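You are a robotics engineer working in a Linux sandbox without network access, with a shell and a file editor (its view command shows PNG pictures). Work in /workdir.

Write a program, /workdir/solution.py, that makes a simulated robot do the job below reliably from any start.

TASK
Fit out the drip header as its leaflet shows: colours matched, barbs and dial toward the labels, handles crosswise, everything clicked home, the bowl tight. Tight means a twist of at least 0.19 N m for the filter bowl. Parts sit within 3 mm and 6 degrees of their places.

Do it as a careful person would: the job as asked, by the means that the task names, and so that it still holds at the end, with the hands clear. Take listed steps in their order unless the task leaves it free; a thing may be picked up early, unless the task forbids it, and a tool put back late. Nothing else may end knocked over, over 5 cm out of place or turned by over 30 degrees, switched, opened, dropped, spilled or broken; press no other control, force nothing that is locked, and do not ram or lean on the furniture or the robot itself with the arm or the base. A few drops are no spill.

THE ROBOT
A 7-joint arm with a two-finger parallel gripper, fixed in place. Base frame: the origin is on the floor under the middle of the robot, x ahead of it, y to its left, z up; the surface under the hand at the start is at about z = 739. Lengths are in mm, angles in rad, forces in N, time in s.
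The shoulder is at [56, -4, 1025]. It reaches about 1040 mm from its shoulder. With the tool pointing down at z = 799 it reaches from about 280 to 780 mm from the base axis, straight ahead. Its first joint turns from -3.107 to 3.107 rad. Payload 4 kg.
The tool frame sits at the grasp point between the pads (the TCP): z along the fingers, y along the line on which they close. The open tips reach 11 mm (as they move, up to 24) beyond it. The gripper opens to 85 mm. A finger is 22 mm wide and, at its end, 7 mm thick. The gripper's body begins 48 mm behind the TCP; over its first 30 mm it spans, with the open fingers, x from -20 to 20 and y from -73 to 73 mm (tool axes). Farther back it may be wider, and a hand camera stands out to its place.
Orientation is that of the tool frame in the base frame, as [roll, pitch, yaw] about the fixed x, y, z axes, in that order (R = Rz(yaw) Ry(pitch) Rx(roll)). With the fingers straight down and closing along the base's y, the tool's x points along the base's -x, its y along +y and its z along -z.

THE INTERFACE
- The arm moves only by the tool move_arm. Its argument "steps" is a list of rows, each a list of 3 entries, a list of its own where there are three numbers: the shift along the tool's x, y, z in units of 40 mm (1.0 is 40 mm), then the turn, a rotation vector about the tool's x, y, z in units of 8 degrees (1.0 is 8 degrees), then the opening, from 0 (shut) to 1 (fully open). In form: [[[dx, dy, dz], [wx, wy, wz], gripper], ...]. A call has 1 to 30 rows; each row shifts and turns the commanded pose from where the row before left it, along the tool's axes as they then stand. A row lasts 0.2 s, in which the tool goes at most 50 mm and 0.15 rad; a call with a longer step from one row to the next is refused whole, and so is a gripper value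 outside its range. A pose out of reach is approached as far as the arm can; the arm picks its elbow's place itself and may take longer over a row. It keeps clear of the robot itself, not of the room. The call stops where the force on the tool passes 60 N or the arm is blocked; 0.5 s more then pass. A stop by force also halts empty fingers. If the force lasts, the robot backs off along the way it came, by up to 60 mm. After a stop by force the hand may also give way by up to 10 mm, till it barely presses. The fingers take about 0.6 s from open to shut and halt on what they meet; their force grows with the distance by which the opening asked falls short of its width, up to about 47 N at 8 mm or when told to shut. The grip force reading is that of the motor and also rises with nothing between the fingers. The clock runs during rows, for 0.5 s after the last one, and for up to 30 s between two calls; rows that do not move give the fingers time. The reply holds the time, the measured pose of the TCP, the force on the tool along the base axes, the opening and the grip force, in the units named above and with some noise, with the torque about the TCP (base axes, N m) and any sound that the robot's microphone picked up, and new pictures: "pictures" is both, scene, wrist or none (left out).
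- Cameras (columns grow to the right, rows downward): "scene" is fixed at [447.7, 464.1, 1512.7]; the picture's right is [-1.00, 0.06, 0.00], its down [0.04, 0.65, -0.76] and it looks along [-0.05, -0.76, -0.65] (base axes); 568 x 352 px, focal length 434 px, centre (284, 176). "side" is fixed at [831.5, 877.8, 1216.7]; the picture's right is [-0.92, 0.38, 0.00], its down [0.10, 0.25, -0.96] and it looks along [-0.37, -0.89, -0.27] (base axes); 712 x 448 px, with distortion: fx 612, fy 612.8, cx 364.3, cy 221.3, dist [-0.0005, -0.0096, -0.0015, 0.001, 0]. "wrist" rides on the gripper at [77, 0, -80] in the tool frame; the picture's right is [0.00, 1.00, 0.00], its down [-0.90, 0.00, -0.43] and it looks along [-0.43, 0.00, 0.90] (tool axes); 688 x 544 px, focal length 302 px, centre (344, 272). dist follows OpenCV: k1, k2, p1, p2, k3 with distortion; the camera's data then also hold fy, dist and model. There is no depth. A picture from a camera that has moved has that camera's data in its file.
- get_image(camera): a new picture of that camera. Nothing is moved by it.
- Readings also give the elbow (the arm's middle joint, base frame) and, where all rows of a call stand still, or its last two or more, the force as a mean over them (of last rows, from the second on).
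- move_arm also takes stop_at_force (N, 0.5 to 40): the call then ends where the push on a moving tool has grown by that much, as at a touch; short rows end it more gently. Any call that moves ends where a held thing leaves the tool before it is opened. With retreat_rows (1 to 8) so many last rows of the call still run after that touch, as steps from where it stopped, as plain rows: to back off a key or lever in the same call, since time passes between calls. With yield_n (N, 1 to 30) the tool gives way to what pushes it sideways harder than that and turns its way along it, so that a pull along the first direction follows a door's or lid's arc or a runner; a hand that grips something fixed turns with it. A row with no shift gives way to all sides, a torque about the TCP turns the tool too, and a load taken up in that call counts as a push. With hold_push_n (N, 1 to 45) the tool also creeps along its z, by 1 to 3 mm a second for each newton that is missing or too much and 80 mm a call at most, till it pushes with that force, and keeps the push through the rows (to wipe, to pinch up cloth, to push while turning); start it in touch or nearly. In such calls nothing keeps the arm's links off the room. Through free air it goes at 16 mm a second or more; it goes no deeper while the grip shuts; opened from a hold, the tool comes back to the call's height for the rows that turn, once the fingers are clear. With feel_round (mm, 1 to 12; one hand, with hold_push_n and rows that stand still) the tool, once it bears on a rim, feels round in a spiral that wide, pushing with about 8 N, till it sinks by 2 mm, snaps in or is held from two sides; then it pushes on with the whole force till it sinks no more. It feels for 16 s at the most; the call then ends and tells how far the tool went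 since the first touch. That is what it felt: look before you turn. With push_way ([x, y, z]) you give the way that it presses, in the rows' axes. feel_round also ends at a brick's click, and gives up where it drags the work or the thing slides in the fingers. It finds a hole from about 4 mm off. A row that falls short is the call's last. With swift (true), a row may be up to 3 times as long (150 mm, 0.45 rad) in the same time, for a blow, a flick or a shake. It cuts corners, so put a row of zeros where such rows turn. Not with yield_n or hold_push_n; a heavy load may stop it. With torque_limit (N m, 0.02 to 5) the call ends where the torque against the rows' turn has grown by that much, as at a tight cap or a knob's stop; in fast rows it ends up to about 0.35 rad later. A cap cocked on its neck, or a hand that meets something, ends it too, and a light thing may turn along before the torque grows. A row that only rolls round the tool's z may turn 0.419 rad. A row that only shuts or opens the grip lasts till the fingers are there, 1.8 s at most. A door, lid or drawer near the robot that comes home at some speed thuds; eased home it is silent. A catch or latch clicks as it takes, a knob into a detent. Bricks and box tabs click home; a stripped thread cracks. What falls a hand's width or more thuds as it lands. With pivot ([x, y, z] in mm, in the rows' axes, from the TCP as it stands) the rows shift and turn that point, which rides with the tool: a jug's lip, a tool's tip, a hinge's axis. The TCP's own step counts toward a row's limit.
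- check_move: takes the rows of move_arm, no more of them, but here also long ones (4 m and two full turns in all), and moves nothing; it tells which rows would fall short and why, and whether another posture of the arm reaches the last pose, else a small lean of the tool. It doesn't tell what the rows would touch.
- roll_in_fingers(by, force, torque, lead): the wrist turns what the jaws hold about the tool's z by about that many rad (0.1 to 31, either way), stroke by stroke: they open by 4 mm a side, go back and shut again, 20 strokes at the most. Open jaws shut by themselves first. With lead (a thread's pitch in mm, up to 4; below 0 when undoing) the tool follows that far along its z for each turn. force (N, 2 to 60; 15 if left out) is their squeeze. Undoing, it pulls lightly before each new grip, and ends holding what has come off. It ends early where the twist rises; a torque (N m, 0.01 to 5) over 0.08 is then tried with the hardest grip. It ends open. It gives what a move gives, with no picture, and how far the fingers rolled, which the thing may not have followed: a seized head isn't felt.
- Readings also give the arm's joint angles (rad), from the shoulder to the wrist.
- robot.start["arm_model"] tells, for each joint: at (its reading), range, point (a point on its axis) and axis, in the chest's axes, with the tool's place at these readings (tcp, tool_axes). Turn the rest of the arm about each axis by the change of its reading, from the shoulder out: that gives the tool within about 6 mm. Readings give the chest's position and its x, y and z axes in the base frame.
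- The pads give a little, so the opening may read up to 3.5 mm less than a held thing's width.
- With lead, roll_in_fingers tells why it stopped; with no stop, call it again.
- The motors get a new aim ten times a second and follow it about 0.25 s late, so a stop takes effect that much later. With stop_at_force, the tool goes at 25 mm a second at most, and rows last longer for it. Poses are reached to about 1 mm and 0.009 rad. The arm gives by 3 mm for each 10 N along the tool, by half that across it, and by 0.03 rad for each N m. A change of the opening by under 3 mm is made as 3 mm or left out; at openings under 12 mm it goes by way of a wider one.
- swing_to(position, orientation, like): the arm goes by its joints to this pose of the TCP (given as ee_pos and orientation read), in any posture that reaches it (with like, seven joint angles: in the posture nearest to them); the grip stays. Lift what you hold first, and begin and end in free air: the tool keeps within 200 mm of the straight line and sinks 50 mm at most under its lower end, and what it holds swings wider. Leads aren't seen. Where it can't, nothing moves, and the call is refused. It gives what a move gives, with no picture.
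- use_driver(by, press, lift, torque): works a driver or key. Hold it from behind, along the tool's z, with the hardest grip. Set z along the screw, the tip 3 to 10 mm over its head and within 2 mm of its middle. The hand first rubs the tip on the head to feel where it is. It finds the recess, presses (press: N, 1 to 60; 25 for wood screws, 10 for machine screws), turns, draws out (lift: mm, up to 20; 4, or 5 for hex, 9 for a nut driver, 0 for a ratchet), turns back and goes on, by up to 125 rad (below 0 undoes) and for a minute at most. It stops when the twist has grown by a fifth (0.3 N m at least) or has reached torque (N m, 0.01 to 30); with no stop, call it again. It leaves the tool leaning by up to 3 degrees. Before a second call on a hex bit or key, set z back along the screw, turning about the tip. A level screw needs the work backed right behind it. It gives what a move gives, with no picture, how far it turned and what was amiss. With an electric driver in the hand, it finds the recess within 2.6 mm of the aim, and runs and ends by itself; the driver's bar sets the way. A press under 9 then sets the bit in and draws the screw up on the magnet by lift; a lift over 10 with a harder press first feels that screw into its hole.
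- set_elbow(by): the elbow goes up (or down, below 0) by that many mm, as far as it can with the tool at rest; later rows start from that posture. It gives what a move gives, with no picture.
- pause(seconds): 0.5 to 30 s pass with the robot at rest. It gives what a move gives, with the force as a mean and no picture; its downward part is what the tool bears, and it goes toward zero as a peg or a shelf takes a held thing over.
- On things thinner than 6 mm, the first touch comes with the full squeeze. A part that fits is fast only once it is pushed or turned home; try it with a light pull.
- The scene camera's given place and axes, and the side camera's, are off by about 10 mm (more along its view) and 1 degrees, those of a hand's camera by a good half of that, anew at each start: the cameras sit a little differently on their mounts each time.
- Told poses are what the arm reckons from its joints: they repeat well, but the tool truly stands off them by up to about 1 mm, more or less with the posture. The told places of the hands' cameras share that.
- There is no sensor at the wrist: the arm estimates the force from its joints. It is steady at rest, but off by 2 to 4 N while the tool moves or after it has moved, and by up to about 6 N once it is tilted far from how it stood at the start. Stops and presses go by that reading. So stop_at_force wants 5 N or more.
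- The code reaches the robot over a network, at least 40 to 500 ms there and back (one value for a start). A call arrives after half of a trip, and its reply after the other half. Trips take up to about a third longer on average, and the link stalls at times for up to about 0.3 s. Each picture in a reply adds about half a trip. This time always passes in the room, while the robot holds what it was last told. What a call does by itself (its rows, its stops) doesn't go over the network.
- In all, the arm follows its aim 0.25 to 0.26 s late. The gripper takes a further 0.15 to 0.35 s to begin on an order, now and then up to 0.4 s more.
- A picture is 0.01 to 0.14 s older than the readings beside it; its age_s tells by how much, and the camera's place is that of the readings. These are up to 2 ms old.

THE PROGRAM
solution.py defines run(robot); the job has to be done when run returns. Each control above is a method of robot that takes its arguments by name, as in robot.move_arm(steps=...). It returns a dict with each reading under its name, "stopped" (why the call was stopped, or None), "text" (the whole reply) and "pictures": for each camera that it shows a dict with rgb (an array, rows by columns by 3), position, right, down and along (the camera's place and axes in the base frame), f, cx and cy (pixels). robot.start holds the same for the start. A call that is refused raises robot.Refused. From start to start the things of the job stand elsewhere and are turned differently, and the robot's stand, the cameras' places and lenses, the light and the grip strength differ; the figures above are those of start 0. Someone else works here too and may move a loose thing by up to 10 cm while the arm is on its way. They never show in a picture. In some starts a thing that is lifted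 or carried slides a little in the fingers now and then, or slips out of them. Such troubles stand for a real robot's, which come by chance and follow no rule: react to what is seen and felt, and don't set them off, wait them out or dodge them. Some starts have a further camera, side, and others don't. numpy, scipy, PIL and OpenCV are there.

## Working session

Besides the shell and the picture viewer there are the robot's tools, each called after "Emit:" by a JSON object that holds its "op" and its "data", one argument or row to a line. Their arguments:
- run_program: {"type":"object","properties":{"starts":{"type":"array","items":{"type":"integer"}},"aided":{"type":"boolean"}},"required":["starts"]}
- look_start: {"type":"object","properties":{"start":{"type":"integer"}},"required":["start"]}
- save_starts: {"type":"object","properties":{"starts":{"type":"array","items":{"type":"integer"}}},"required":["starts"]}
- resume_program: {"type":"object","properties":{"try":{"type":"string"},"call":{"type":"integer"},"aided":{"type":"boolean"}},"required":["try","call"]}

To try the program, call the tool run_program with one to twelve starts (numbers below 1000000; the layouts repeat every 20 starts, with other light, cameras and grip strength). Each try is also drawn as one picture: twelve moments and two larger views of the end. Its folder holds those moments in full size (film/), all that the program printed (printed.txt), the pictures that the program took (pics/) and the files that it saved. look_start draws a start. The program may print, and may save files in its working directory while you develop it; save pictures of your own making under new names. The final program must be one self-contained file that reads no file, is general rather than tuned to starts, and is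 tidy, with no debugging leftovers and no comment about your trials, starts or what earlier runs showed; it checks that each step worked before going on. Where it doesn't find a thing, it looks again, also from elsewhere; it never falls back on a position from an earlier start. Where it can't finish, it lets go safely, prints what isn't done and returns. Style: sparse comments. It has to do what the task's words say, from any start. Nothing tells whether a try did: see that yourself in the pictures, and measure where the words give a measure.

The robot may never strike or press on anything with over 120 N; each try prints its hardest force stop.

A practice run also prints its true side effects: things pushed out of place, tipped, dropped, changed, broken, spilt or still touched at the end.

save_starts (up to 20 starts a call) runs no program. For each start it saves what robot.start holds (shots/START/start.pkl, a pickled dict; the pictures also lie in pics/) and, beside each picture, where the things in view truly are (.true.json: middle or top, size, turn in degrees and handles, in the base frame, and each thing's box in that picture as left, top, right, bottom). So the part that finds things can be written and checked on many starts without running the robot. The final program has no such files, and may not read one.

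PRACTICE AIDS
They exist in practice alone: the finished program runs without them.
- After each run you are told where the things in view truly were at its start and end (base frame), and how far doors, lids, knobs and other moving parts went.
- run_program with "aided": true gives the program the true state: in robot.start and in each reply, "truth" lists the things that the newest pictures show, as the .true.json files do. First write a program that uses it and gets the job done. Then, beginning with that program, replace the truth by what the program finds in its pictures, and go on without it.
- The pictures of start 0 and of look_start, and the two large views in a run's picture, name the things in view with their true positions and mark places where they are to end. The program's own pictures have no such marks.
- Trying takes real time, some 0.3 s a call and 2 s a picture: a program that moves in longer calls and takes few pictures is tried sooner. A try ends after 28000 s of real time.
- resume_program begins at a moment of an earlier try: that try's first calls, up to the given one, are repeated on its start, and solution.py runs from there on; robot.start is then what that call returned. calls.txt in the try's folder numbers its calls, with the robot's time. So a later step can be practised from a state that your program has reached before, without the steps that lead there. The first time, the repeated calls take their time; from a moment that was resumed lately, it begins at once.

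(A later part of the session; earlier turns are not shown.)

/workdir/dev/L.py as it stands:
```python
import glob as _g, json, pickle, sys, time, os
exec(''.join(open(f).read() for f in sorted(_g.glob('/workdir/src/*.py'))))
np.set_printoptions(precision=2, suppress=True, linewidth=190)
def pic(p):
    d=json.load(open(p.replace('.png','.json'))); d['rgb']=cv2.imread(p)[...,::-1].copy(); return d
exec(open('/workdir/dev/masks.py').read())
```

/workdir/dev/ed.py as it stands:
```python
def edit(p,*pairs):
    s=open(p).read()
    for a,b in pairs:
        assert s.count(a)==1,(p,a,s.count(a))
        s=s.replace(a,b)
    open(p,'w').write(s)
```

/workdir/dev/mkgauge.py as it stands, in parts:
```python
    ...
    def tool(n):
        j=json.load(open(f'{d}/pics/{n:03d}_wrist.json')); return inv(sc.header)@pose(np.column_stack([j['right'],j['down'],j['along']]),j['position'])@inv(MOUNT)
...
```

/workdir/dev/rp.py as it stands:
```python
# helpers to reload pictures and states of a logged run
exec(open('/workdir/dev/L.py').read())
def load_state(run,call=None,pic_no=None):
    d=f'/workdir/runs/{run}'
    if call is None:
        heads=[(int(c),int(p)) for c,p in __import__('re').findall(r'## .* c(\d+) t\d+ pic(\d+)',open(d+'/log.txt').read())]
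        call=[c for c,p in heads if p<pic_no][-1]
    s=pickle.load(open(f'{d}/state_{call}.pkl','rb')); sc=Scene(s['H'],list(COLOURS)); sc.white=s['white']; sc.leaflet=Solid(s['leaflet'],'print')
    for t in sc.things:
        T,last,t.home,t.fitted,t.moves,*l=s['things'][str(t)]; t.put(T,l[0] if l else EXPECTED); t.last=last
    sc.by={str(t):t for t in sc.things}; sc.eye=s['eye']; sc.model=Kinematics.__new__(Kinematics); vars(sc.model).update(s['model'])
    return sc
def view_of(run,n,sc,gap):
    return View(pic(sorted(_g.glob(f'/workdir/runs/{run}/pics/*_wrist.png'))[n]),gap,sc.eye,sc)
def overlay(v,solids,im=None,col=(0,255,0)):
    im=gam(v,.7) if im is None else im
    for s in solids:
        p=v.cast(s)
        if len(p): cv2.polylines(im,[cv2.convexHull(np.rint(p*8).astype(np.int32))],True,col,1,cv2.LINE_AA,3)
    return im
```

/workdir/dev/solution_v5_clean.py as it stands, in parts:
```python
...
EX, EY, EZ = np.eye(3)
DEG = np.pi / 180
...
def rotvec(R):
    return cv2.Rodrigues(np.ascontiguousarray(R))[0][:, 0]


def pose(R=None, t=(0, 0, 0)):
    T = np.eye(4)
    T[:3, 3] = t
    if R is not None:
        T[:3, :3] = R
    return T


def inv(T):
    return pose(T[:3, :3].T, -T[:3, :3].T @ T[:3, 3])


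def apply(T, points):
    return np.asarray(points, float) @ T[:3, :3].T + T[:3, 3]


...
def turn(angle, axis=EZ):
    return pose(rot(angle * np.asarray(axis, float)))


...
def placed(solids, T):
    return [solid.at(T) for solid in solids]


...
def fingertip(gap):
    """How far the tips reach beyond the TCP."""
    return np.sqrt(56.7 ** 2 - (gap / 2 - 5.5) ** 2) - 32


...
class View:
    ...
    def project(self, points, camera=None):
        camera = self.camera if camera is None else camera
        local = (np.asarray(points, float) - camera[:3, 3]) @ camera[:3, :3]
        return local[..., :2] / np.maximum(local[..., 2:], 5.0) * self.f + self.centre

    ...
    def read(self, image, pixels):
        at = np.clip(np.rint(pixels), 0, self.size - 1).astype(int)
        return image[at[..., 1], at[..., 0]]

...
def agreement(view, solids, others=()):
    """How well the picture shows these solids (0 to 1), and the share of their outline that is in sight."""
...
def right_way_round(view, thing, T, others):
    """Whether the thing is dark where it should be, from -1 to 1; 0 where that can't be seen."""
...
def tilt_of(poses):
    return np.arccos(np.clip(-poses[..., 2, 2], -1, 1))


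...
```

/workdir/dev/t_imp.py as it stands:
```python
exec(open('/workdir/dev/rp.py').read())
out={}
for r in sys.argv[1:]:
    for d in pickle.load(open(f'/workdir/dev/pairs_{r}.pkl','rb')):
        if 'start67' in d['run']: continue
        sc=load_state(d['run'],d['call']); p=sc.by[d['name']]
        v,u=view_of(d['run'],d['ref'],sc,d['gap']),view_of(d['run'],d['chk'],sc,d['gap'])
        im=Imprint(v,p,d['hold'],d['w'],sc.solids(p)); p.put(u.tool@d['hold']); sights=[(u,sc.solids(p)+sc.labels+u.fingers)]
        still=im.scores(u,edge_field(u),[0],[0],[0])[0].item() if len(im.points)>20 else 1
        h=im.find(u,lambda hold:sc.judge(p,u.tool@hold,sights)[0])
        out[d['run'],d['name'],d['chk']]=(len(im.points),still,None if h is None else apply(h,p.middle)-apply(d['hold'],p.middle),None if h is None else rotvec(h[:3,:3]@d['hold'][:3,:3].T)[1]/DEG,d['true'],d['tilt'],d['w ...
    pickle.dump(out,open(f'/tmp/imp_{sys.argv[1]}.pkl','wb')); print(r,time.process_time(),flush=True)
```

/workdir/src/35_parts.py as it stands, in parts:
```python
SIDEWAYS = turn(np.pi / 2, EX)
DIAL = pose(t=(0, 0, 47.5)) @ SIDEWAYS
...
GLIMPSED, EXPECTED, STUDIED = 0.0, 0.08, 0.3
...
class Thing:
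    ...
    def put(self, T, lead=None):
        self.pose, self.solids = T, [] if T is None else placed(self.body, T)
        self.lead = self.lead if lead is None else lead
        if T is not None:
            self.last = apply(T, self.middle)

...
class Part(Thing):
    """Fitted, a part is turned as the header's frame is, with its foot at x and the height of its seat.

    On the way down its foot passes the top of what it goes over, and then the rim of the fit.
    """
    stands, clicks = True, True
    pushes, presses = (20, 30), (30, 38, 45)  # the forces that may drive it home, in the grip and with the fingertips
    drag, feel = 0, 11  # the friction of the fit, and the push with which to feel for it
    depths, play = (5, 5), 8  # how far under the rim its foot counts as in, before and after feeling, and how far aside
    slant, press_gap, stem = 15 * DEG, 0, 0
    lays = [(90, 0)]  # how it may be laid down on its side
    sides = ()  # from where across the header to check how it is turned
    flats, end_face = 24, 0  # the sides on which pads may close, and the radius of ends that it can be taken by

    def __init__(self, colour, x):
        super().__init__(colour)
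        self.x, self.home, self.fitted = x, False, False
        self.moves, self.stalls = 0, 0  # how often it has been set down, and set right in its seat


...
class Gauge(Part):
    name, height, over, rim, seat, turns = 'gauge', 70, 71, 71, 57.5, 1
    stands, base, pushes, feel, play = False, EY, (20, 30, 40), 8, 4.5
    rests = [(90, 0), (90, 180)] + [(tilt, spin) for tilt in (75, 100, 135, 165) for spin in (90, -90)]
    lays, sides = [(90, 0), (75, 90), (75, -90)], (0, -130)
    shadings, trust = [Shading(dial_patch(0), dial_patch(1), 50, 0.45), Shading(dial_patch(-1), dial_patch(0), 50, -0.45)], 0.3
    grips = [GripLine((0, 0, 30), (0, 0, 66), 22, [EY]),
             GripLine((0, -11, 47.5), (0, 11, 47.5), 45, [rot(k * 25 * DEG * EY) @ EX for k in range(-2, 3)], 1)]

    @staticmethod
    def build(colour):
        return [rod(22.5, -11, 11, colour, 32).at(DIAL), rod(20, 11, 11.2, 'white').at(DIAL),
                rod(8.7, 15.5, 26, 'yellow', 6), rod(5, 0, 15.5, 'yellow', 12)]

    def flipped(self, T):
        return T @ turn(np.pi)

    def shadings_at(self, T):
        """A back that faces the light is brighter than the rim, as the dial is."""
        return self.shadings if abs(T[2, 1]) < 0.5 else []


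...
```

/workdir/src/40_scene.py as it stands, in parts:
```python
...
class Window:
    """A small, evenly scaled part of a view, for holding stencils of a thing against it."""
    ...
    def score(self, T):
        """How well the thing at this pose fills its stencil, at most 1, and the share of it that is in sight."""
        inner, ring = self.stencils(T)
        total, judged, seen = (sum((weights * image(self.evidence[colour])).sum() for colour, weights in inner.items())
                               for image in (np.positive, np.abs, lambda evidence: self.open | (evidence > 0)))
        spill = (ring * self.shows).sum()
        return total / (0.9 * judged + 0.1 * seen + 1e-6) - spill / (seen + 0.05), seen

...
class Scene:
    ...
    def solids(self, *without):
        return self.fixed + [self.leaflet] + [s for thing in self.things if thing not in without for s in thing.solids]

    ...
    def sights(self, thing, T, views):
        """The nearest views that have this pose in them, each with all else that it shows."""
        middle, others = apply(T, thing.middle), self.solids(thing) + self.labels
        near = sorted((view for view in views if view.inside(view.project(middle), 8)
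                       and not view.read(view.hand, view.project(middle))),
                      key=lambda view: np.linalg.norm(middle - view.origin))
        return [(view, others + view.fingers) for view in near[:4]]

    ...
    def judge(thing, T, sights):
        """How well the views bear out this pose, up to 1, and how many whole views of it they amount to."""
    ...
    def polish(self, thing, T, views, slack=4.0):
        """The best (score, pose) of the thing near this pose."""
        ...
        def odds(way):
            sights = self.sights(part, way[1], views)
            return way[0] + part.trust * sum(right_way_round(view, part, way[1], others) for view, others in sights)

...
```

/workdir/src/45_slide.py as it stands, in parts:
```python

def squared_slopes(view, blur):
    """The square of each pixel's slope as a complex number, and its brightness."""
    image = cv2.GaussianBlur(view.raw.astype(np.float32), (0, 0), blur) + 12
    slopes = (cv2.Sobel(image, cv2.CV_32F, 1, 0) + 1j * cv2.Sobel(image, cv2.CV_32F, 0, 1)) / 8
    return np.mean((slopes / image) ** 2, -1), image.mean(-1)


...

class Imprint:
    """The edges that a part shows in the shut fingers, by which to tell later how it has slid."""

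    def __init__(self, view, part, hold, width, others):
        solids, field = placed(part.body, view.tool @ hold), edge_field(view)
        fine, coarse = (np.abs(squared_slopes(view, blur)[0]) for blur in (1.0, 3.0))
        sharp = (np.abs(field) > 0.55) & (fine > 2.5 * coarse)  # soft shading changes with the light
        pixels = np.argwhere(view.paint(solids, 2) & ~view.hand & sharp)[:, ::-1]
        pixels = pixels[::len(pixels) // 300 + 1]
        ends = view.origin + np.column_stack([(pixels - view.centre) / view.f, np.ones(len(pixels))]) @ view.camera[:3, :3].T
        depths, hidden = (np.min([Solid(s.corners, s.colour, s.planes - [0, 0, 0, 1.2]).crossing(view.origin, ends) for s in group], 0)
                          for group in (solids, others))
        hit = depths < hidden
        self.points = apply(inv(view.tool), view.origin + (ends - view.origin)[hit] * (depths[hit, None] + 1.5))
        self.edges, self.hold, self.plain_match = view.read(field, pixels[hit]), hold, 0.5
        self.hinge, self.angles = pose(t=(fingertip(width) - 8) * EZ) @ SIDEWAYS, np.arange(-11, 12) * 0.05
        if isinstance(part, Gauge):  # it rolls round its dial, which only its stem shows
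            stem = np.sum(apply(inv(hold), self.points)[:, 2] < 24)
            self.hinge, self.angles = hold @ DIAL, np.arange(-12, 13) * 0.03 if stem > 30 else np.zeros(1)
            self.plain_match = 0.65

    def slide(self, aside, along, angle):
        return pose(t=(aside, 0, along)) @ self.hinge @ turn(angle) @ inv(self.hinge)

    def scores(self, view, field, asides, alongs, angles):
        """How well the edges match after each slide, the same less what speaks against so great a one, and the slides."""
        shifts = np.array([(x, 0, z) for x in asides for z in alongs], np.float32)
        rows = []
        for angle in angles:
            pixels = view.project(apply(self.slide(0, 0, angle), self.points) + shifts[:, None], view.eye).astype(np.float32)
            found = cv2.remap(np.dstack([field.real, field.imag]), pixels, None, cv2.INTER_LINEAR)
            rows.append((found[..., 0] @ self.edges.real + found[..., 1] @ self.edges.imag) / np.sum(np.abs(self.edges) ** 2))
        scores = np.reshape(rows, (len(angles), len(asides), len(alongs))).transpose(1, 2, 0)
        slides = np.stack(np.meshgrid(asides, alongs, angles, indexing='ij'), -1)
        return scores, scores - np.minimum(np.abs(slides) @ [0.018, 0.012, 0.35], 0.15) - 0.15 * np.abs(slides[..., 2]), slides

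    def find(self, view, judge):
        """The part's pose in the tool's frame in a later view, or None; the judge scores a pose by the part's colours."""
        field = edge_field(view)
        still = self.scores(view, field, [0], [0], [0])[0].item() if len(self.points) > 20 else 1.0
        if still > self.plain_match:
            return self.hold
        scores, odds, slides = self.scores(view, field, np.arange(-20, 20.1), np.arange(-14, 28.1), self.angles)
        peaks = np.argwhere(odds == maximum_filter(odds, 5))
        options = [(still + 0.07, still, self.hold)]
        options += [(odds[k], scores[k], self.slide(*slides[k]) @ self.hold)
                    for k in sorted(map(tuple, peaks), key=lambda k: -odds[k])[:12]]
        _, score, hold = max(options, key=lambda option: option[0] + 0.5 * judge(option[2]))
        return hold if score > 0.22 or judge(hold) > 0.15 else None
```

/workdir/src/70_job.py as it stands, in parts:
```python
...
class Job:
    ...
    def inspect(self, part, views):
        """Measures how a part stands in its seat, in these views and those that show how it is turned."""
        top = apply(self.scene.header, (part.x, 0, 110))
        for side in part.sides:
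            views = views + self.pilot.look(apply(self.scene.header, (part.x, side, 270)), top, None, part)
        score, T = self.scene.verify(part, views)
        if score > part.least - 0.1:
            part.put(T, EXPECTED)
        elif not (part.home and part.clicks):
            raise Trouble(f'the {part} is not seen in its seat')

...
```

```bash
cd /workdir && ls runs | tail -12; for s in 74 77 79 81 82 83; do echo "=== $s"; awk '/^## gauge/{f=1} /^## spine/{f=0} f' runs/025_start$s/log.txt | cut -c1-230; done
```

```text
023_start79
023_start80
023_start81
023_start82
023_start83
023_start84
025_start74
025_start77
025_start79
025_start81
025_start82
025_start83
=== 74
## gauge c462 t949 pic105 cpu118
  plan gauge s8.0 60/38 w45 tcp[-5.9 12.2 60.1] open63 up0.00 cpu1.7
  hover pic106 moved [-0.  -1.1 -0. ] apart 1.2 score 0.73 [err [-0.1 -0.6 -0.1] true [ -27.2 -112.9   11.1] yaw 21 tilt 90] 
  down pic107 moved [-0.1  0.  -0.1] apart 0.4 score 0.73 [err [-0.1 -0.5 -0.2] true [ -27.2 -112.9   11.1] yaw 21 tilt 90] 
  picked gap 44.7 edges 247
    REFUSED swing_to it found no way there; nothing [0.44, 0.16, 0.09, 2.27, -1.7, -0.94, 0.85] [0.13, 0.51, 0.05, 1.68, -0.56, 0.3, 0.53]
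  hold pic109  [err [-0.1 -0.8  0.3] true [ 67.6   0.3 142.1] yaw 60 tilt 0]
  in foot 59.7
    c488 t1003 ('hold_push_n', 5) foot [68.1  0.4 59.8] F [-0. -2.  5.] gap 44.7 
  let go 0.1
  measure pic113 0.66 [68.5  0.  59.1] rv[-0.1 -0.  58.3] [err [ 0.3 -1.  -0. ] true [68.3  1.  94.1] yaw 60 tilt 0]
## gauge c497 t1018 pic113 cpu123
  plan gauge F0.5 0/0 w22 tcp[ 0.   0.  54.4] open40 up1.00 cpu0.3
  SQUARED 58.3 -> -0.1 None
  measure pic117 0.34 [67.6 -0.9 58.7] rv[-0.1 -0.1  1.1] [err [-0.  -1.2 -0.4] true [67.6  0.3 94.1] yaw 0 tilt 0]
  TROUBLE <run_path>.Trouble: the gauge is not seen in its seat @ ['new', 'advance', 'square', 'leave', 'inspect']
## gauge c516 t1056 pic117 cpu125
  STUDY gauge pic118-120 t1077 cpu5 0.96>1.00 [67.5 -0.9 57.8] rv[-0.2 -0.1  0.5] up1.00 apart 2 [err [-0.1 -1.2 -1.3] true [67.6  0.3 94.1] yaw 0 tilt 0]
    c529 t1092 ('stop_at_force', 7) tcp [ 66.9  -0.3 152.8] F [-0.  1. -1.] gap 0.0 stopped in row 15: the force on the tool changed by as much as was asked; the commanded pose now lies on the row's line, as far along as the tool 
    c530 t1094 ('hold_push_n', 34) tcp [ 67.   -1.  151.1] F [-4.  3. 33.] gap 0.0 heard: snap
    c531 t1096 ('hold_push_n', 5) tcp [ 67.   -0.6 151.3] F [-1.  1.  6.] gap 0.0 
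  pressed foot 58.1 click True
  measure pic123 0.64 [67.9 -0.5 56.2] rv[-0.2 -0.1 -0.6] [err [ 0.3 -0.7 -1.9] true [67.6  0.3 93.1] yaw 0 tilt 0]
  -> gauge home True fitted True
=== 77
## gauge c316 t530 pic63 cpu69
  plan gauge s8.0 38/52 w45 tcp[  0.  -17.7  54.3] open63 up-0.00 cpu1.2
  hover pic64 moved [ 0.2 -0.4 -0. ] apart 0.8 score 0.82 [err [-1.1 -0.1  0.2] true [  21.7 -114.1   11. ] yaw 157 tilt 90] 
  down pic65 moved [-0.  -0.2  0. ] apart 0.8 score 0.41 [err [-0.9 -0.4  0.2] true [  21.7 -114.1   11. ] yaw 157 tilt 90] 
  picked gap 44.9 edges 277
    REFUSED swing_to it found no way there; nothing [1.03, 0.49, -0.12, 2.17, -2.04, -0.82, 0.7] [0.97, 0.51, -0.08, 1.94, -0.54, 0.24, 0.82]
    REFUSED swing_to it found no way there; nothing [0.97, 0.5, -0.14, 2.05, -1.31, -0.3, 0.78] [0.97, 0.51, -0.08, 1.94, -0.54, 0.24, 0.82]
  hold pic67  [err [-0.6 -0.5  0.5] true [ 67.8   0.9 142. ] yaw -45 tilt 1]
    c341 t572 ('stop_at_force', 8) foot [68.2 -0.4 59.5] F [-0. -1.  3.] gap 44.9 stopped in row 12: the force on the tool changed by as much as was asked; the commanded pose now lies on the row's line, as far along as the tool go
  in foot 59.6
    c342 t573 ('hold_push_n', 5) foot [68.3 -0.3 59.5] F [-0. -1.  5.] gap 44.9 
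  let go -0.0
  measure pic71 0.63 [67.4 -0.4 58.8] rv[ -0.2   0.1 -45.5] [err [-1.3 -0.3 -0.2] true [68.8 -0.1 94. ] yaw -45 tilt 0]
## gauge c352 t590 pic71 cpu72
  plan gauge F0.5 0/0 w22 tcp[ 0.   0.  54.4] open40 up1.00 cpu0.2
  SQUARED -45.5 -> -0.1 None
  measure pic75 0.41 [67.9 -0.3 57.9] rv[-0.2  0.1 -0.2] [err [-0.8 -0.1 -1.1] true [68.8 -0.1 94. ] yaw -0 tilt 0]
## gauge c366 t614 pic75 cpu74
    c370 t624 ('stop_at_force', 7) tcp [ 68.    0.9 152.7] F [-0.  0. -0.] gap 0.0 stopped in row 14: the force on the tool changed by as much as was asked; the commanded pose now lies on the row's line, as far along as the tool g
    c371 t626 ('hold_push_n', 34) tcp [ 68.3   0.2 151.3] F [-3. -2. 34.] gap 0.0 heard: snap
    c372 t628 ('hold_push_n', 5) tcp [ 68.1   0.4 151.5] F [ 0. -1.  4.] gap 0.0 
  pressed foot 58.4 click True
  measure pic78 0.62 [68.4 -0.  56.6] rv[-0.2  0.1  0.2] [err [-0.3  0.1 -1.4] true [68.8 -0.1 93. ] yaw -0 tilt 0]
  -> gauge home True fitted True
=== 79
## gauge c316 t514 pic65 cpu65
  plan gauge s8.2 0/0 w45 tcp[ 0.  15.2 47.5] open63 up-0.00 cpu1.4
  hover pic66 moved [-0.3  0.4 -0. ] apart 0.5 score 0.76 [err [-0.7 -0.3  0.2] true [-136.5  -43.3   10.9] yaw 167 tilt 90] 
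  down pic67 moved [ 0.3  0.4 -0.1] apart 0.7 score 0.68 [err [-0.3  0.1  0.1] true [-136.5  -43.3   10.9] yaw 167 tilt 90] 
  picked gap 45.0 edges 296
  hold pic69  [err [-0.1 -0.5 -0.3] true [  46.4 -138.4   60.9] yaw -30 tilt 90]
  let go 0.1
## gauge c337 t551 pic69 cpu68
  plan gauge s6.7 52/38 w45 tcp[ 0.  13.9 60.3] open63 up0.00 cpu0.7
  hover pic70 moved [-0.7  0.3 -0. ] apart 1.1 score 0.79 [err [-0.9 -0.4  0.1] true [  46.4 -138.4   10.9] yaw -30 tilt 90] 
  down pic71 moved [ 0.2 -0.1 -0. ] apart 0.4 score 0.77 [err [-0.7 -0.5  0. ] true [  46.4 -138.4   10.9] yaw -30 tilt 90] 
  picked gap 45.0 edges 231
  hold pic73 SLID [-0.  0.  0.] [-2.7 -0.   2.1] [err [-0.9  0.3  0.5] true [ 68.5  -0.5 141.9] yaw -45 tilt 5]
    c361 t590 ('stop_at_force', 8) foot [67.7  0.4 60. ] F [ 3. -0.  0.] gap 45.0 stopped in row 12: the force on the tool changed by as much as was asked; the commanded pose now lies on the row's line, as far along as the tool go
  in foot 60.2
    c362 t592 ('hold_push_n', 5) foot [67.6 -0.  59.8] F [5. 0. 3.] gap 45.0 
  let go -0.1
  measure pic77 0.76 [67.7 -0.4 59.1] rv[ -0.    0.  -45.1] [err [-0.9 -1.   0.2] true [68.5  0.5 93.9] yaw -45 tilt 0]
## gauge c371 t606 pic77 cpu72
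  plan gauge F0.5 0/0 w22 tcp[ 0.   0.  54.4] open40 up1.00 cpu0.2
  SQUARED -45.1 -> -0.3 None
  measure pic81 0.44 [67.7 -0.7 58.3] rv[-0.1  0.1 -0.3] [err [-0.8 -1.3 -0.6] true [68.5  0.5 93.9] yaw -0 tilt 0]
## gauge c385 t630 pic81 cpu74
    c392 t642 ('stop_at_force', 7) tcp [ 67.6  -0.7 152.3] F [-0. -0. -0.] gap 0.0 stopped in row 14: the force on the tool changed by as much as was asked; the commanded pose now lies on the row's line, as far along as the tool g
    c393 t644 ('hold_push_n', 34) tcp [ 68.1  -1.5 150.7] F [-2. -2. 33.] gap 0.0 heard: snap
    c394 t646 ('hold_push_n', 5) tcp [ 67.9  -1.2 150.9] F [ 0. -2.  4.] gap 0.0 
  pressed foot 57.9 click True
  measure pic84 0.62 [68.5  0.5 56.6] rv[-0.1  0.1  0.8] [err [ 0.1 -0.1 -1.3] true [68.5  0.5 92.9] yaw -0 tilt 0]
  -> gauge home True fitted True
=== 81
## gauge c592 t1014 pic155 cpu88
  STUDY green handle pic156-158 t1028 cpu2 0.92>0.92 [ 277.7 -150.4   17.3] rv[ -89.4 -156.2   -0.1] up-1.00 apart 17 [err [-0.5 -0.4  0.7] true [ 278.2 -150.     8. ] yaw -59 tilt 180]
  plan gauge s8.1 0/0 w45 tcp[ 0.  15.2 47.5] open63 up0.00 cpu1.6
  hover pic159 moved [-0.6  0.3 -0. ] apart 0.9 score 0.74 [err [-1.   0.7  0.2] true [-273.8 -112.8   11. ] yaw 174 tilt 90] 
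  down pic160 moved [-0.4 -0.2 -0.2] apart 0.6 score 0.62 [err [-1.3  0.5 -0. ] true [-273.8 -112.8   11. ] yaw 174 tilt 90] 
  picked gap 44.4 edges 294
  hold pic162 SLID [-1.  0.  2.] [ 0.  -0.   1.7] [err [ 0.6 -1.8 -1.4] true [-160.8 -141.9   60. ] yaw -51 tilt 88]
  let go -0.2
## gauge c619 t1066 pic162 cpu95
  plan gauge s6.7 60/30 w45 tcp[ 0.  12.2 61.4] open63 up0.00 cpu0.8
  hover pic163 moved [-1.6  1.2 -0. ] apart 10.7 score 0.79 [err [-0.3  1.1  0.1] true [-161.8 -141.9   11. ] yaw -50 tilt 90] 
  down pic164 moved [-0.5 -0.1 -0.1] apart 0.6 score 0.77 [err [-0.8  1.  -0. ] true [-161.8 -141.9   11. ] yaw -50 tilt 90] 
  picked gap 44.8 edges 238
  hold pic166  [err [ 0.   0.1 -0.4] true [ 67.3   0.1 142. ] yaw 60 tilt 0]
    c639 t1113 ('stop_at_force', 8) foot [68.3 -0.3 59.6] F [-2. -3.  1.] gap 44.8 stopped in row 12: the force on the tool changed by as much as was asked; the commanded pose now lies on the row's line, as far along as the tool g
  in foot 59.6
    c640 t1115 ('hold_push_n', 5) foot [68.3 -0.4 59.5] F [-1. -3.  4.] gap 44.8 
  let go 0.0
  measure pic170 0.76 [68.5 -0.7 58.5] rv[-0.   0.  60.6] [err [ 0.3 -0.7 -0.5] true [68.3  0.1 94. ] yaw 60 tilt 0]
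## gauge c649 t1132 pic170 cpu101
  plan gauge F0.7 0/0 w22 tcp[ 0.   0.  61.2] open40 up1.00 cpu0.3
  SQUARED 60.6 -> -0.1 None
  measure pic174 0.53 [68.2  0.2 57.5] rv[-0.  -0.   0.4] [err [-0.1  0.1 -1.6] true [68.3  0.1 94. ] yaw -0 tilt 0]
## gauge c667 t1171 pic174 cpu103
    c675 t1187 ('stop_at_force', 7) tcp [ 67.9   0.9 152.3] F [-1. -2.  1.] gap 0.0 stopped in row 13: the force on the tool changed by as much as was asked; the commanded pose now lies on the row's line, as far along as the tool 
    c676 t1189 ('hold_push_n', 34) tcp [ 67.5   0.5 150.5] F [-4. -2. 35.] gap 0.0 heard: snap
    c677 t1191 ('hold_push_n', 5) tcp [ 67.5   0.7 150.8] F [ 1. -1.  4.] gap 0.0 
  pressed foot 57.7 click True
  measure pic177 0.68 [68.2  0.3 55.9] rv[-0.1 -0.   0.5] [err [-0.   0.2 -2.1] true [68.3  0.1 93. ] yaw -0 tilt 0]
  -> gauge home True fitted True
=== 82
## gauge c339 t562 pic65 cpu63
  plan gauge s7.2 60/38 w45 tcp[-5.9 12.2 60.1] open63 up0.00 cpu1.4
  hover pic66 moved [ 0.5 -1.3 -0. ] apart 1.6 score 0.79 [err [-0.8 -0.9  0.1] true [-171.1  204.9   10.9] yaw 84 tilt 90] 
  down pic67 moved [ 0.6 -0.2 -0.1] apart 0.7 score 0.77 [err [-0.3 -1.   0.1] true [-171.1  204.9   10.9] yaw 84 tilt 90] 
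  picked gap 44.8 edges 224
    REFUSED swing_to it found no way there; nothing [-0.61, 0.84, 0.1, 1.28, 1.72, -0.82, -1.29] [-0.46, 0.84, 0.05, 1.02, 1.14, 0.56, -0.5]
  hold pic69  [err [-0.2 -0.5  0.8] true [ 69.3  -0.2 140.9] yaw 45 tilt 1]
    c367 t608 ('stop_at_force', 8) foot [68.4 -0.1 59.9] F [-2.  0.  2.] gap 44.8 stopped in row 12: the force on the tool changed by as much as was asked; the commanded pose now lies on the row's line, as far along as the tool go
  in foot 60.0
    c368 t610 ('hold_push_n', 5) foot [68.5 -0.1 59.7] F [-2.  1.  5.] gap 44.8 
  let go -0.1
  measure pic73 0.78 [68.8 -0.5 58.8] rv[-0.1 -0.  44.7] [err [ 0.3 -1.  -0.2] true [68.6  0.5 93.9] yaw 45 tilt 0]
## gauge c378 t625 pic73 cpu67
  plan gauge F0.5 0/0 w22 tcp[ 0.   0.  54.4] open40 up1.00 cpu0.2
  SQUARED 44.7 -> -0.1 None
  measure pic77 0.38 [68.4 -0.3 57.2] rv[-0.1 -0.  -0.3] [err [-0.9 -0.1 -1.7] true [69.3 -0.2 93.9] yaw -1 tilt 0]
## gauge c395 t656 pic77 cpu69
    c402 t671 ('stop_at_force', 7) tcp [ 68.8  -0.1 152.8] F [-1.  1.  2.] gap 0.0 stopped in row 13: the force on the tool changed by as much as was asked; the commanded pose now lies on the row's line, as far along as the tool g
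    c403 t673 ('hold_push_n', 34) tcp [ 68.4  -0.3 151.4] F [-4.  2. 32.] gap 0.0 heard: snap
    c404 t675 ('hold_push_n', 5) tcp [ 68.4   0.  151.6] F [-1. -1.  4.] gap 0.0 
  pressed foot 58.6 click True
  measure pic80 0.74 [68.2 -0.5 56.2] rv[-0.1 -0.1 -1. ] [err [-0.4 -1.1 -1.7] true [68.6  0.5 92.9] yaw -1 tilt 0]
  -> gauge home True fitted True
=== 83
## gauge c378 t674 pic77 cpu81
  plan gauge s8.2 7/8 w45 tcp[ 1.2 15.  44.9] open63 up-0.00 cpu0.9
  hover pic78 moved [-0.2 -0.1 -0. ] apart 0.3 score 0.80 [err [ 0.3 -0.1  0.1] true [-330.1  -37.4   11. ] yaw -101 tilt 90] 
  down pic79 moved [ 0.1  0.  -0.1] apart 0.3 score 0.76 [err [ 0.5 -0.  -0.1] true [-330.1  -37.4   11. ] yaw -101 tilt 90] 
  picked gap 44.8 edges 254
  hold pic81  [err [ 0.1 -0.   0.1] true [ -98.2 -207.2   60. ] yaw -75 tilt 90]
    c396 t703 ('stop_at_force', 7) foot [ -64.2 -198.3   11. ] F [-0.  1.  4.] gap 44.8 stopped in row 14: the force on the tool changed by as much as was asked; the commanded pose now lies on the row's line, as far along as the t
  let go -0.2
## gauge c399 t707 pic81 cpu83
  plan gauge s6.7 52/38 w45 tcp[ 0.  13.9 60.3] open63 up0.00 cpu0.5
  hover pic82 moved [-0.9 -1.9 -0. ] apart 2.4 score 0.80 [err [-0.6 -1.5  0.1] true [ -98.2 -207.2   11. ] yaw -75 tilt 90] 
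  down pic83 moved [ 0.2  0.4 -0.1] apart 0.5 score 0.81 [err [-0.5 -1.1 -0. ] true [ -98.2 -207.2   11. ] yaw -75 tilt 90] 
  picked gap 44.8 edges 233
  hold pic85 SLID [-11.   0.  11.] [0. 0. 0.] [err [-5.  -0.8 -2.7] true [ 57.4  -3.5 143. ] yaw -74 tilt 13]
    c420 t747 ('stop_at_force', 8) foot [68.2  0.9 68.1] F [-0.  1.  3.] gap 44.8 stopped in row 10: the force on the tool changed by as much as was asked; the commanded pose now lies on the row's line, as far along as the tool go
  NOT in foot 68.0
    c421 t755 ('hold_push_n', 8) ('feel_round', 3) foot [60.5  1.6 52.3] F [1. 3. 3.] gap 44.8 the tool went since the first touch: [4.0, 0.9, -17.8] | stopped in row 2: it sank and bears again, or is held from two sides; the comm
  NOT in foot 52.2
    c422 t756 ('hold_push_n', 5) foot [60.6  1.6 52.2] F [1. 2. 5.] gap 44.8 
  hold pic86 SLID [-9.  0.  0.] [-4.1  0.   3.1] [err [6.4 0.7 0.6] true [ 65.2   2.8 126. ] yaw -74 tilt 34]
    c429 t766 ('stop_at_force', 8) foot [67.7 -0.6 59.6] F [-0.  3.  3.] gap 44.8 stopped in row 12: the force on the tool changed by as much as was asked; the commanded pose now lies on the row's line, as far along as the tool go
  in foot 59.6
    c430 t768 ('hold_push_n', 5) foot [68.   0.1 59.7] F [0. 3. 5.] gap 44.8 
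  let go 0.0
  measure pic90 -0.34 [68.5  0.2 61. ] rv[ -0.    0.  103.3] [err [   4.1 -100.9   85. ] true [ 64.5 101.1  11. ] yaw 90 tilt 90]
  TROUBLE <run_path>.Trouble: the gauge is not seen in its seat @ ['new', 'advance', 'carry_out', 'leave', 'inspect']
## gauge c440 t782 pic90 cpu88
  update pic92 disc pack apart 6 up 1.0>1.0 [err [-0.7 -0.2 -0. ] true [138.  102.5  32. ] yaw 32 tilt 0]
  STUDY gauge pic91-94 t809 cpu11 0.81>0.81 [ 29.9 100.7  10.5] rv[69.1 69.5 69.5] up0.00 apart 159 [err [ 0.4 -0.2 -0.6] true [ 64.5 101.1  11. ] yaw 90 tilt 90]
  plan gauge s9.1 30/60 w45 tcp[ 0.  20.6 53. ] open63 up0.00 cpu0.8
  hover pic95 moved [0.3 0.5 0. ] apart 0.9 score 0.79 [err [ 0.8  0.4 -0.6] true [ 64.5 101.1  11. ] yaw 90 tilt 90] 
  down pic96 moved [-0.6 -0.3 -0.1] apart 0.8 score 0.84 [err [ 0.2  0.  -0.6] true [ 64.5 101.1  11. ] yaw 90 tilt 90] 
  picked gap 44.8 edges 261
  hold pic98  [err [-0.2 -0.2 -0.5] true [ 68.   0. 143.] yaw 105 tilt 0]
    c475 t852 ('stop_at_force', 8) foot [68.7  0.5 58.6] F [-3. -0.  0.] gap 44.8 stopped in row 12: the force on the tool changed by as much as was asked; the commanded pose now lies on the row's line, as far along as the tool go
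  in foot 58.6
    c476 t854 ('hold_push_n', 5) foot [68.8  0.4 58.6] F [-2.  0.  4.] gap 44.8 
  let go 0.0
  measure pic102 0.76 [68.2  0.  58.4] rv[  0.1   0.  105.4] [err [ 0.3  0.  -0.6] true [68.  0. 94.] yaw 105 tilt 0]
## gauge c487 t873 pic102 cpu104
  STUDY disc pack pic103-105 t894 cpu2 0.97>0.97 [137.4 102.8  -0.3] rv[  0.   -0.1 131.5] up1.00 apart 0 [err [-0.7  0.2 -0.3] true [138.  102.5  32. ] yaw 32 tilt 0]
  plan gauge F0.5 0/0 w22 tcp[ 0.   0.  54.4] open40 up1.00 cpu0.3
  SQUARED 105.4 -> 0.1 None
  measure pic109 0.47 [68.4 -0.3 57.3] rv[0.1 0.1 0.8] [err [ 0.4 -0.4 -1.7] true [68.  0. 94.] yaw -0 tilt 0]
## gauge c515 t924 pic109 cpu108
    c523 t940 ('stop_at_force', 7) tcp [ 69.3  -0.3 152.3] F [-1.  1.  3.] gap 0.0 stopped in row 14: the force on the tool changed by as much as was asked; the commanded pose now lies on the row's line, as far along as the tool g
    c524 t942 ('hold_push_n', 34) tcp [ 69.2  -0.8 151.1] F [-4.  3. 33.] gap 0.0 heard: snap
    c525 t943 ('hold_push_n', 5) tcp [ 69.2  -0.6 151.3] F [-0.  0.  4.] gap 0.0 
  pressed foot 58.2 click True
  measure pic112 0.66 [68.4  0.4 56.4] rv[0.  0.1 0.6] [err [ 0.4  0.3 -1.6] true [68.  0. 93.] yaw -0 tilt 0]
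  -> gauge home True fitted True
```

```bash
cd /workdir && cp -r src src_v6 && cat > /tmp/e1.py <<'EOF'
exec(open('/workdir/dev/ed.py').read())
edit('/workdir/src/45_slide.py',
('''class Imprint:
''','''def swivels(hinge, count, step):
    """Turns about a hinge's z axis, each with its angle."""
    return [(k * step, hinge @ turn(k * step) @ inv(hinge)) for k in range(-count, count + 1)]


class Imprint:
'''),
('''        self.hinge, self.angles = pose(t=(fingertip(width) - 8) * EZ) @ SIDEWAYS, np.arange(-11, 12) * 0.05
        if isinstance(part, Gauge):  # it rolls round its dial, which only its stem shows
            stem = np.sum(apply(inv(hold), self.points)[:, 2] < 24)
            self.hinge, self.angles = hold @ DIAL, np.arange(-12, 13) * 0.03 if stem > 30 else np.zeros(1)
            self.plain_match = 0.65

    def slide(self, aside, along, angle):
        return pose(t=(aside, 0, along)) @ self.hinge @ turn(angle) @ inv(self.hinge)

    def scores(self, view, field, asides, alongs, angles):
''','''        self.turns = swivels(pose(t=(fingertip(width) - 8) * EZ) @ SIDEWAYS, 11, 0.05)
        if isinstance(part, Gauge):  # it may also roll round its dial, and only its stem shows a turn
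            stem = np.sum(apply(inv(hold), self.points)[:, 2] < 24)
            self.turns = self.turns + swivels(hold @ DIAL, 12, 0.03) if stem > 30 else UNTURNED
            self.plain_match = 0.65

    def scores(self, view, field, asides, alongs, turns):
'''),
('''        for angle in angles:
            pixels = view.project(apply(self.slide(0, 0, angle), self.points) + shifts[:, None], view.eye).astype(np.float32)
''','''        for _, T in turns:
            pixels = view.project(apply(T, self.points) + shifts[:, None], view.eye).astype(np.float32)
'''),
('''        scores = np.reshape(rows, (len(angles), len(asides), len(alongs))).transpose(1, 2, 0)
        slides = np.stack(np.meshgrid(asides, alongs, angles, indexing='ij'), -1)
''','''        scores = np.reshape(rows, (len(turns), len(asides), len(alongs))).transpose(1, 2, 0)
        slides = np.stack(np.meshgrid(asides, alongs, [angle for angle, _ in turns], indexing='ij'), -1)
'''),
('''self.scores(view, field, [0], [0], [0])[0].item()''','''self.scores(view, field, [0], [0], UNTURNED)[0].item()'''),
('''np.arange(-14, 28.1), self.angles)''','''np.arange(-14, 28.1), self.turns)'''),
('''        options += [(odds[k], scores[k], self.slide(*slides[k]) @ self.hold)
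''','''        options += [(odds[k], scores[k], pose(t=(slides[k][0], 0, slides[k][1])) @ self.turns[k[2]][1] @ self.hold)
'''),
('''def squared_slopes(view, blur):''','''UNTURNED = [(0.0, np.eye(4))]


def squared_slopes(view, blur):'''))
EOF
python3 /tmp/e1.py && sed -i 's/\[0\],\[0\],\[0\])/[0],[0],UNTURNED)/' dev/t_gauge.py dev/t_imp.py && head -8 src/45_slide.py && cat > /tmp/t83.py <<'EOF'
exec(open('/workdir/dev/rp.py').read())
import time
run='025_start83'; sc=load_state(run,399); g=sc.by['gauge']
v=view_of(run,83,sc,63); s,T=sc.polish(g,g.pose,[view_of(run,82,sc,63)],4.0); s,T=sc.polish(g,T,[v],1.0); print(s)
ref=view_of(run,84,sc,45); hold=inv(ref.tool)@T; hold[1,3]-=apply(hold,g.middle)[1]
im=Imprint(ref,g,hold,45,sc.solids(g)); print(len(im.points),len(im.turns)); out=[]
for n in (85,86):
    u=view_of(run,n,sc,45); sights=[(u,sc.solids(g)+sc.labels+u.fingers)]; t=time.process_time()
    h=im.find(u,lambda hold:sc.judge(g,u.tool@hold,sights)[0]); F=inv(sc.header)@u.tool@h
    print(n,apply(h,g.middle)-apply(hold,g.middle),rotvec(h[:3,:3]@hold[:3,:3].T)/DEG,apply(F,(0,0,35)),tilt_of(F@turn(np.pi,EX))/DEG,time.process_time()-t,sc.judge(g,u.tool@h,sights),sc.judge(g,u.tool@hold,sights))
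    out.append(overlay(u,placed(g.body,u.tool@h)))
cv2.imwrite('/tmp/o.png',np.hstack([overlay(ref,placed(g.body,ref.tool@hold))]+out)[...,::-1])
EOF
ls runs/025_start83/pics/*_wrist.png | sed -n 83,89p; OMP_NUM_THREADS=1 python3 /tmp/t83.py
```

```text
UNTURNED = [(0.0, np.eye(4))]


def squared_slopes(view, blur):
    """The square of each pixel's slope as a complex number, and its brightness."""
    image = cv2.GaussianBlur(view.raw.astype(np.float32), (0, 0), blur) + 12
runs/025_start83/pics/447_wrist.png
runs/025_start83/pics/453_wrist.png
runs/025_start83/pics/455_wrist.png
runs/025_start83/pics/461_wrist.png
runs/025_start83/pics/469_wrist.png
runs/025_start83/pics/477_wrist.png
runs/025_start83/pics/480_wrist.png
0.8082439055883274
232 48
85 [-7.96 -0.    5.44] [  0.   -11.46  -0.  ] [ 55.64  -3.46 142.97] 11.376789532714449 1.8302322430000002 (np.float64(0.5323763490876758), np.float32(0.94889057)) (np.float64(0.1628884529940638), np.float32(0.925995))
86 [-9.15 -0.    2.27] [  0.   -28.65  -0.  ] [ 64.12   2.56 126.77] 32.64257293765685 1.9358975930000004 (np.float64(0.4680570715408723), np.float32(0.9463463)) (np.float64(0.08223749015831552), np.float32(0.925995))
```

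```bash
cd /workdir && export OMP_NUM_THREADS=1; (python3 dev/t_gauge.py 45 > /tmp/g45.txt 2>&1 &) ; python3 dev/t_gauge.py 22 > /tmp/g22.txt 2>&1; sleep 20; cat /tmp/g45.txt; echo; cat /tmp/g22.txt
```

```text
73 695 n233/97 0.62 still 2.0s
74 695 n255/84 0.49 [0. 0. 0.] roll -3.4 foot [-3.1 -3.5  2.5] -> [-1.7 -1.   2.6] 2.1s
75 724 n264/70 0.52 still 2.2s
76 812 n220/56 0.65 still 0.1s
78 676 n291/90 0.79 still 0.1s
79 863 n274/42 0.76 still 0.1s
81 626 n256/123 0.31 [0. 0. 0.] roll 3.4 foot [-5.4 -2.7 -1.9] -> [-5.3 -5.6 -1.8] 1.7s
82 889 n297/91 0.16 [ 0.  0. -1.] roll 3.4 foot [-3.3 -6.6 -2.8] -> [-4.5 -9.2 -1.9] 2.0s
83 722 n234/80 0.14 [ 0.  0. -1.] roll -5.2 foot [-0.8 -4.9 -0.7] -> [-1.4 -0.6  0.2] 1.9s
84 670 n265/74 0.67 still 0.1s
65 700 n281/82 0.61 still 2.4s
66 683 n247/78 0.74 still 0.1s
67 849 n300/137 0.61 still 2.6s
68 773 n261/67 0.55 still 2.3s
69 760 n258/84 0.55 still 2.3s
70 698 n243/85 0.74 still 0.1s
71 662 n235/75 0.43 still 2.2s
79 718 n244/56 0.06 [ 0. -0.  4.] roll 5.2 foot [-2.  -0.1 26.9] -> [ 2.7 -3.9 24. ] 2.4s
79 729 n244/56 0.21 [ 0. -0.  5.] roll 6.9 foot [-2.  -0.1 26.9] -> [ 4.1 -5.2 23.3] 2.3s

73 727 n217/0 0.68 still 0.1s
74 731 n202/6 0.12 [-1.  0.  5.] roll 0.0 foot [-0.6 -0.  36.8] -> [-4.1  0.  33. ] 0.4s
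75 751 n224/0 0.55 still 0.4s
76 845 n199/0 0.63 still 0.5s
77 678 n226/0 0.45 [-1.  0.  1.] roll 0.0 foot [-75.9  90.1  51.2] -> [-74.9  90.9  50.7] 0.5s
77 716 n218/80 0.46 still 2.0s
78 710 n197/0 0.59 still 0.5s
78 741 n288/86 0.52 still 2.5s
79 894 n203/0 0.50 [-1.  0.  1.] roll 0.0 foot [ 0.6  0.5 -2.4] -> [ 1.6  0.5 -3.4] 0.4s
80 693 n223/0 0.55 still 0.3s
81 730 n227/119 0.15 [0. 0. 4.] roll 0.0 foot [ 0.8  0.1 -0. ] -> [-1.1  0.1 -3.6] 1.7s
82 924 n296/172 0.03 [2. 0. 4.] roll 1.7 foot [-1.2  0.   5.4] -> [ 0.8 -0.   1. ] 2.8s
83 749 n131/0 0.41 still 0.4s
84 700 n187/1 0.56 still 0.4s
65 729 n233/0 0.59 still 0.5s
66 713 n142/0 0.56 still 0.5s
67 881 n124/0 0.53 still 0.4s
68 799 n197/0 0.81 still 0.1s
69 795 n229/0 0.63 still 0.4s
70 726 n124/1 0.71 still 0.1s
71 691 n165/0 0.47 still 0.5s
72 731 n160/60 0.41 [0. 0. 1.] roll 0.0 foot [-0.4  0.2 -1. ] -> [-0.7  0.3 -1.9] 1.7s
```

```bash
cd /workdir && cat > /tmp/t74.py <<'EOF'
exec(open('/workdir/dev/rp.py').read())
run='025_start74'; sc=load_state(run,516); g=sc.by['gauge']
T=sc.header@pose(t=(67.6,-0.5,58.7)); g.put(T); out=[]
for n in (114,115,116,117):
    u=view_of(run,n-1,sc,40); sights=sc.sights(g,T,[u]); print(n,sc.judge(g,T,sights) if sights else None)
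    if sights:
        w=Window(u,g,apply(T,g.middle),1.4*g.radius+8,sights[0][1],T); print(w.score(T),agreement(u,placed(g.body,T),sights[0][1])[0],right_way_round(u,g,T,sights[0][1]))
    out.append(overlay(u,placed(g.body,T)))
cv2.imwrite('/tmp/o.png',cv2.resize(np.vstack([np.hstack(out[:2]),np.hstack(out[2:])]),None,fx=.8,fy=.8)[...,::-1])
EOF
OMP_NUM_THREADS=1 python3 /tmp/t74.py
```

```text
114 (np.float64(-0.1394908474174234), np.float32(0.76633406))
(np.float32(-0.20298919), np.float32(0.76633406)) 0.10635102352983791 -0.6933892
115 (np.float64(0.16337213133538328), np.float32(0.7115307))
(np.float32(-0.11748815), np.float32(0.7115307)) 0.6133633980550056 0.0
116 (np.float64(0.14120404619389212), np.float32(0.57553494))
(np.float32(0.0), np.float32(0.57553494)) 0.38367810073750674 0.0
117 (np.float64(0.20226672937626644), np.float32(0.5546165))
(np.float32(-0.05789853), np.float32(0.5546165)) 0.6381017060180498 0.0
```

View /tmp/o.png

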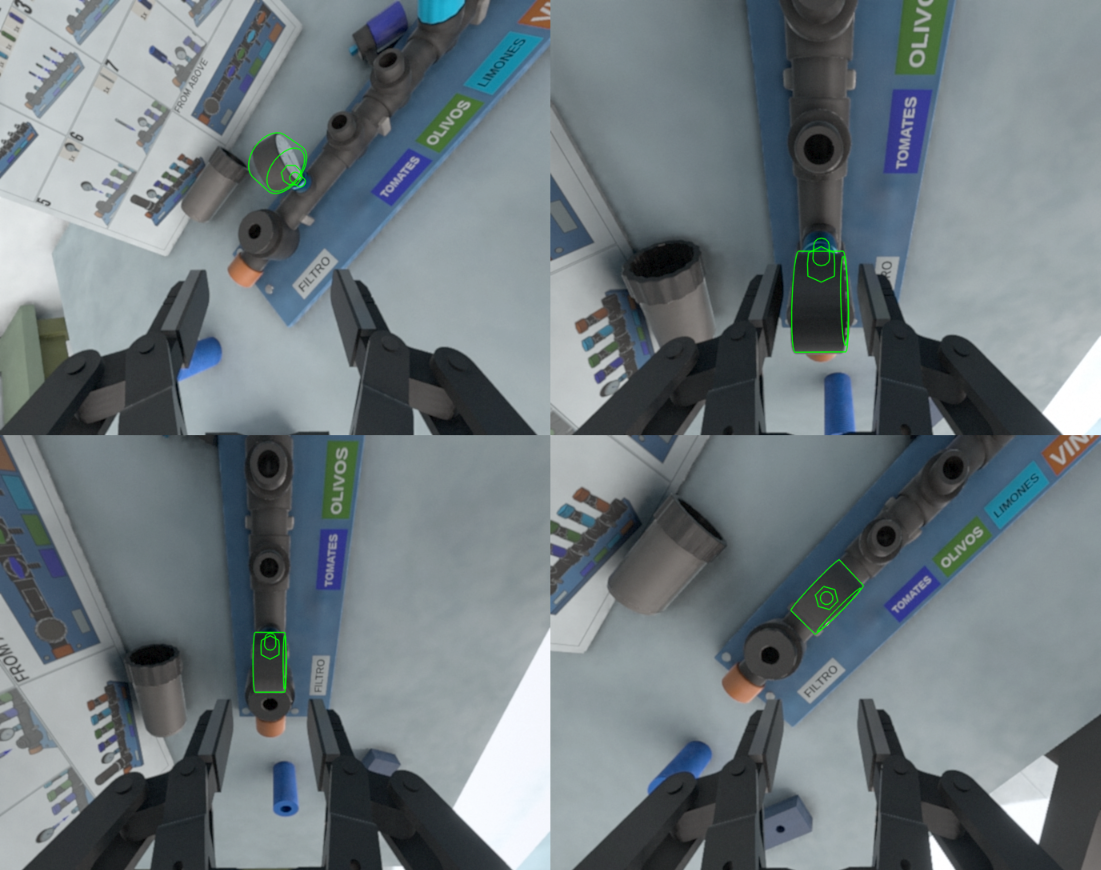

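```bash
cd /workdir && cat > /tmp/e2.py <<'EOF'
exec(open('/workdir/dev/ed.py').read())
edit('/workdir/src/70_job.py',('if score > part.least - 0.1:\n            part.put(T, EXPECTED)','if score > part.least - part.leeway:\n            part.put(T, EXPECTED)'))
edit('/workdir/src/35_parts.py',("    sides = ()  # from where across the header to check how it is turned\n","    sides, leeway = (), 0.1  # from where across the header to check how it is turned, and how much less it may score there\n"),
("lays, sides = [(90, 0), (75, 90), (75, -90)], (0, -130)","lays, sides, leeway = [(90, 0), (75, 90), (75, -90)], (0, -130), 0.25"))
EOF
python3 /tmp/e2.py; export OMP_NUM_THREADS=1; time timeout 560 python3 dev/sim.py 0 5 2>&1 | tail -20
```

```text
== 0 t1142 cpu97 pics145 ok {'pressed': 10} ['hand hits red tap | -1.3 t 361', 'hand hits green tap | -1.3 t 442', 'hand hits yellow tap | -1.3 t 533', 'hand hits blue tap | -1.3 t 619']
== 5 t1171 cpu70 pics145 ok {'pressed': 10} ['hand hits red tap | -1.3 t 343', 'hand hits green tap | -1.3 t 432', 'hand hits yellow tap | -1.3 t 528', 'hand hits blue tap | -1.3 t 625']
real	2m55.848s
user	2m39.859s
sys	0m7.624s
```

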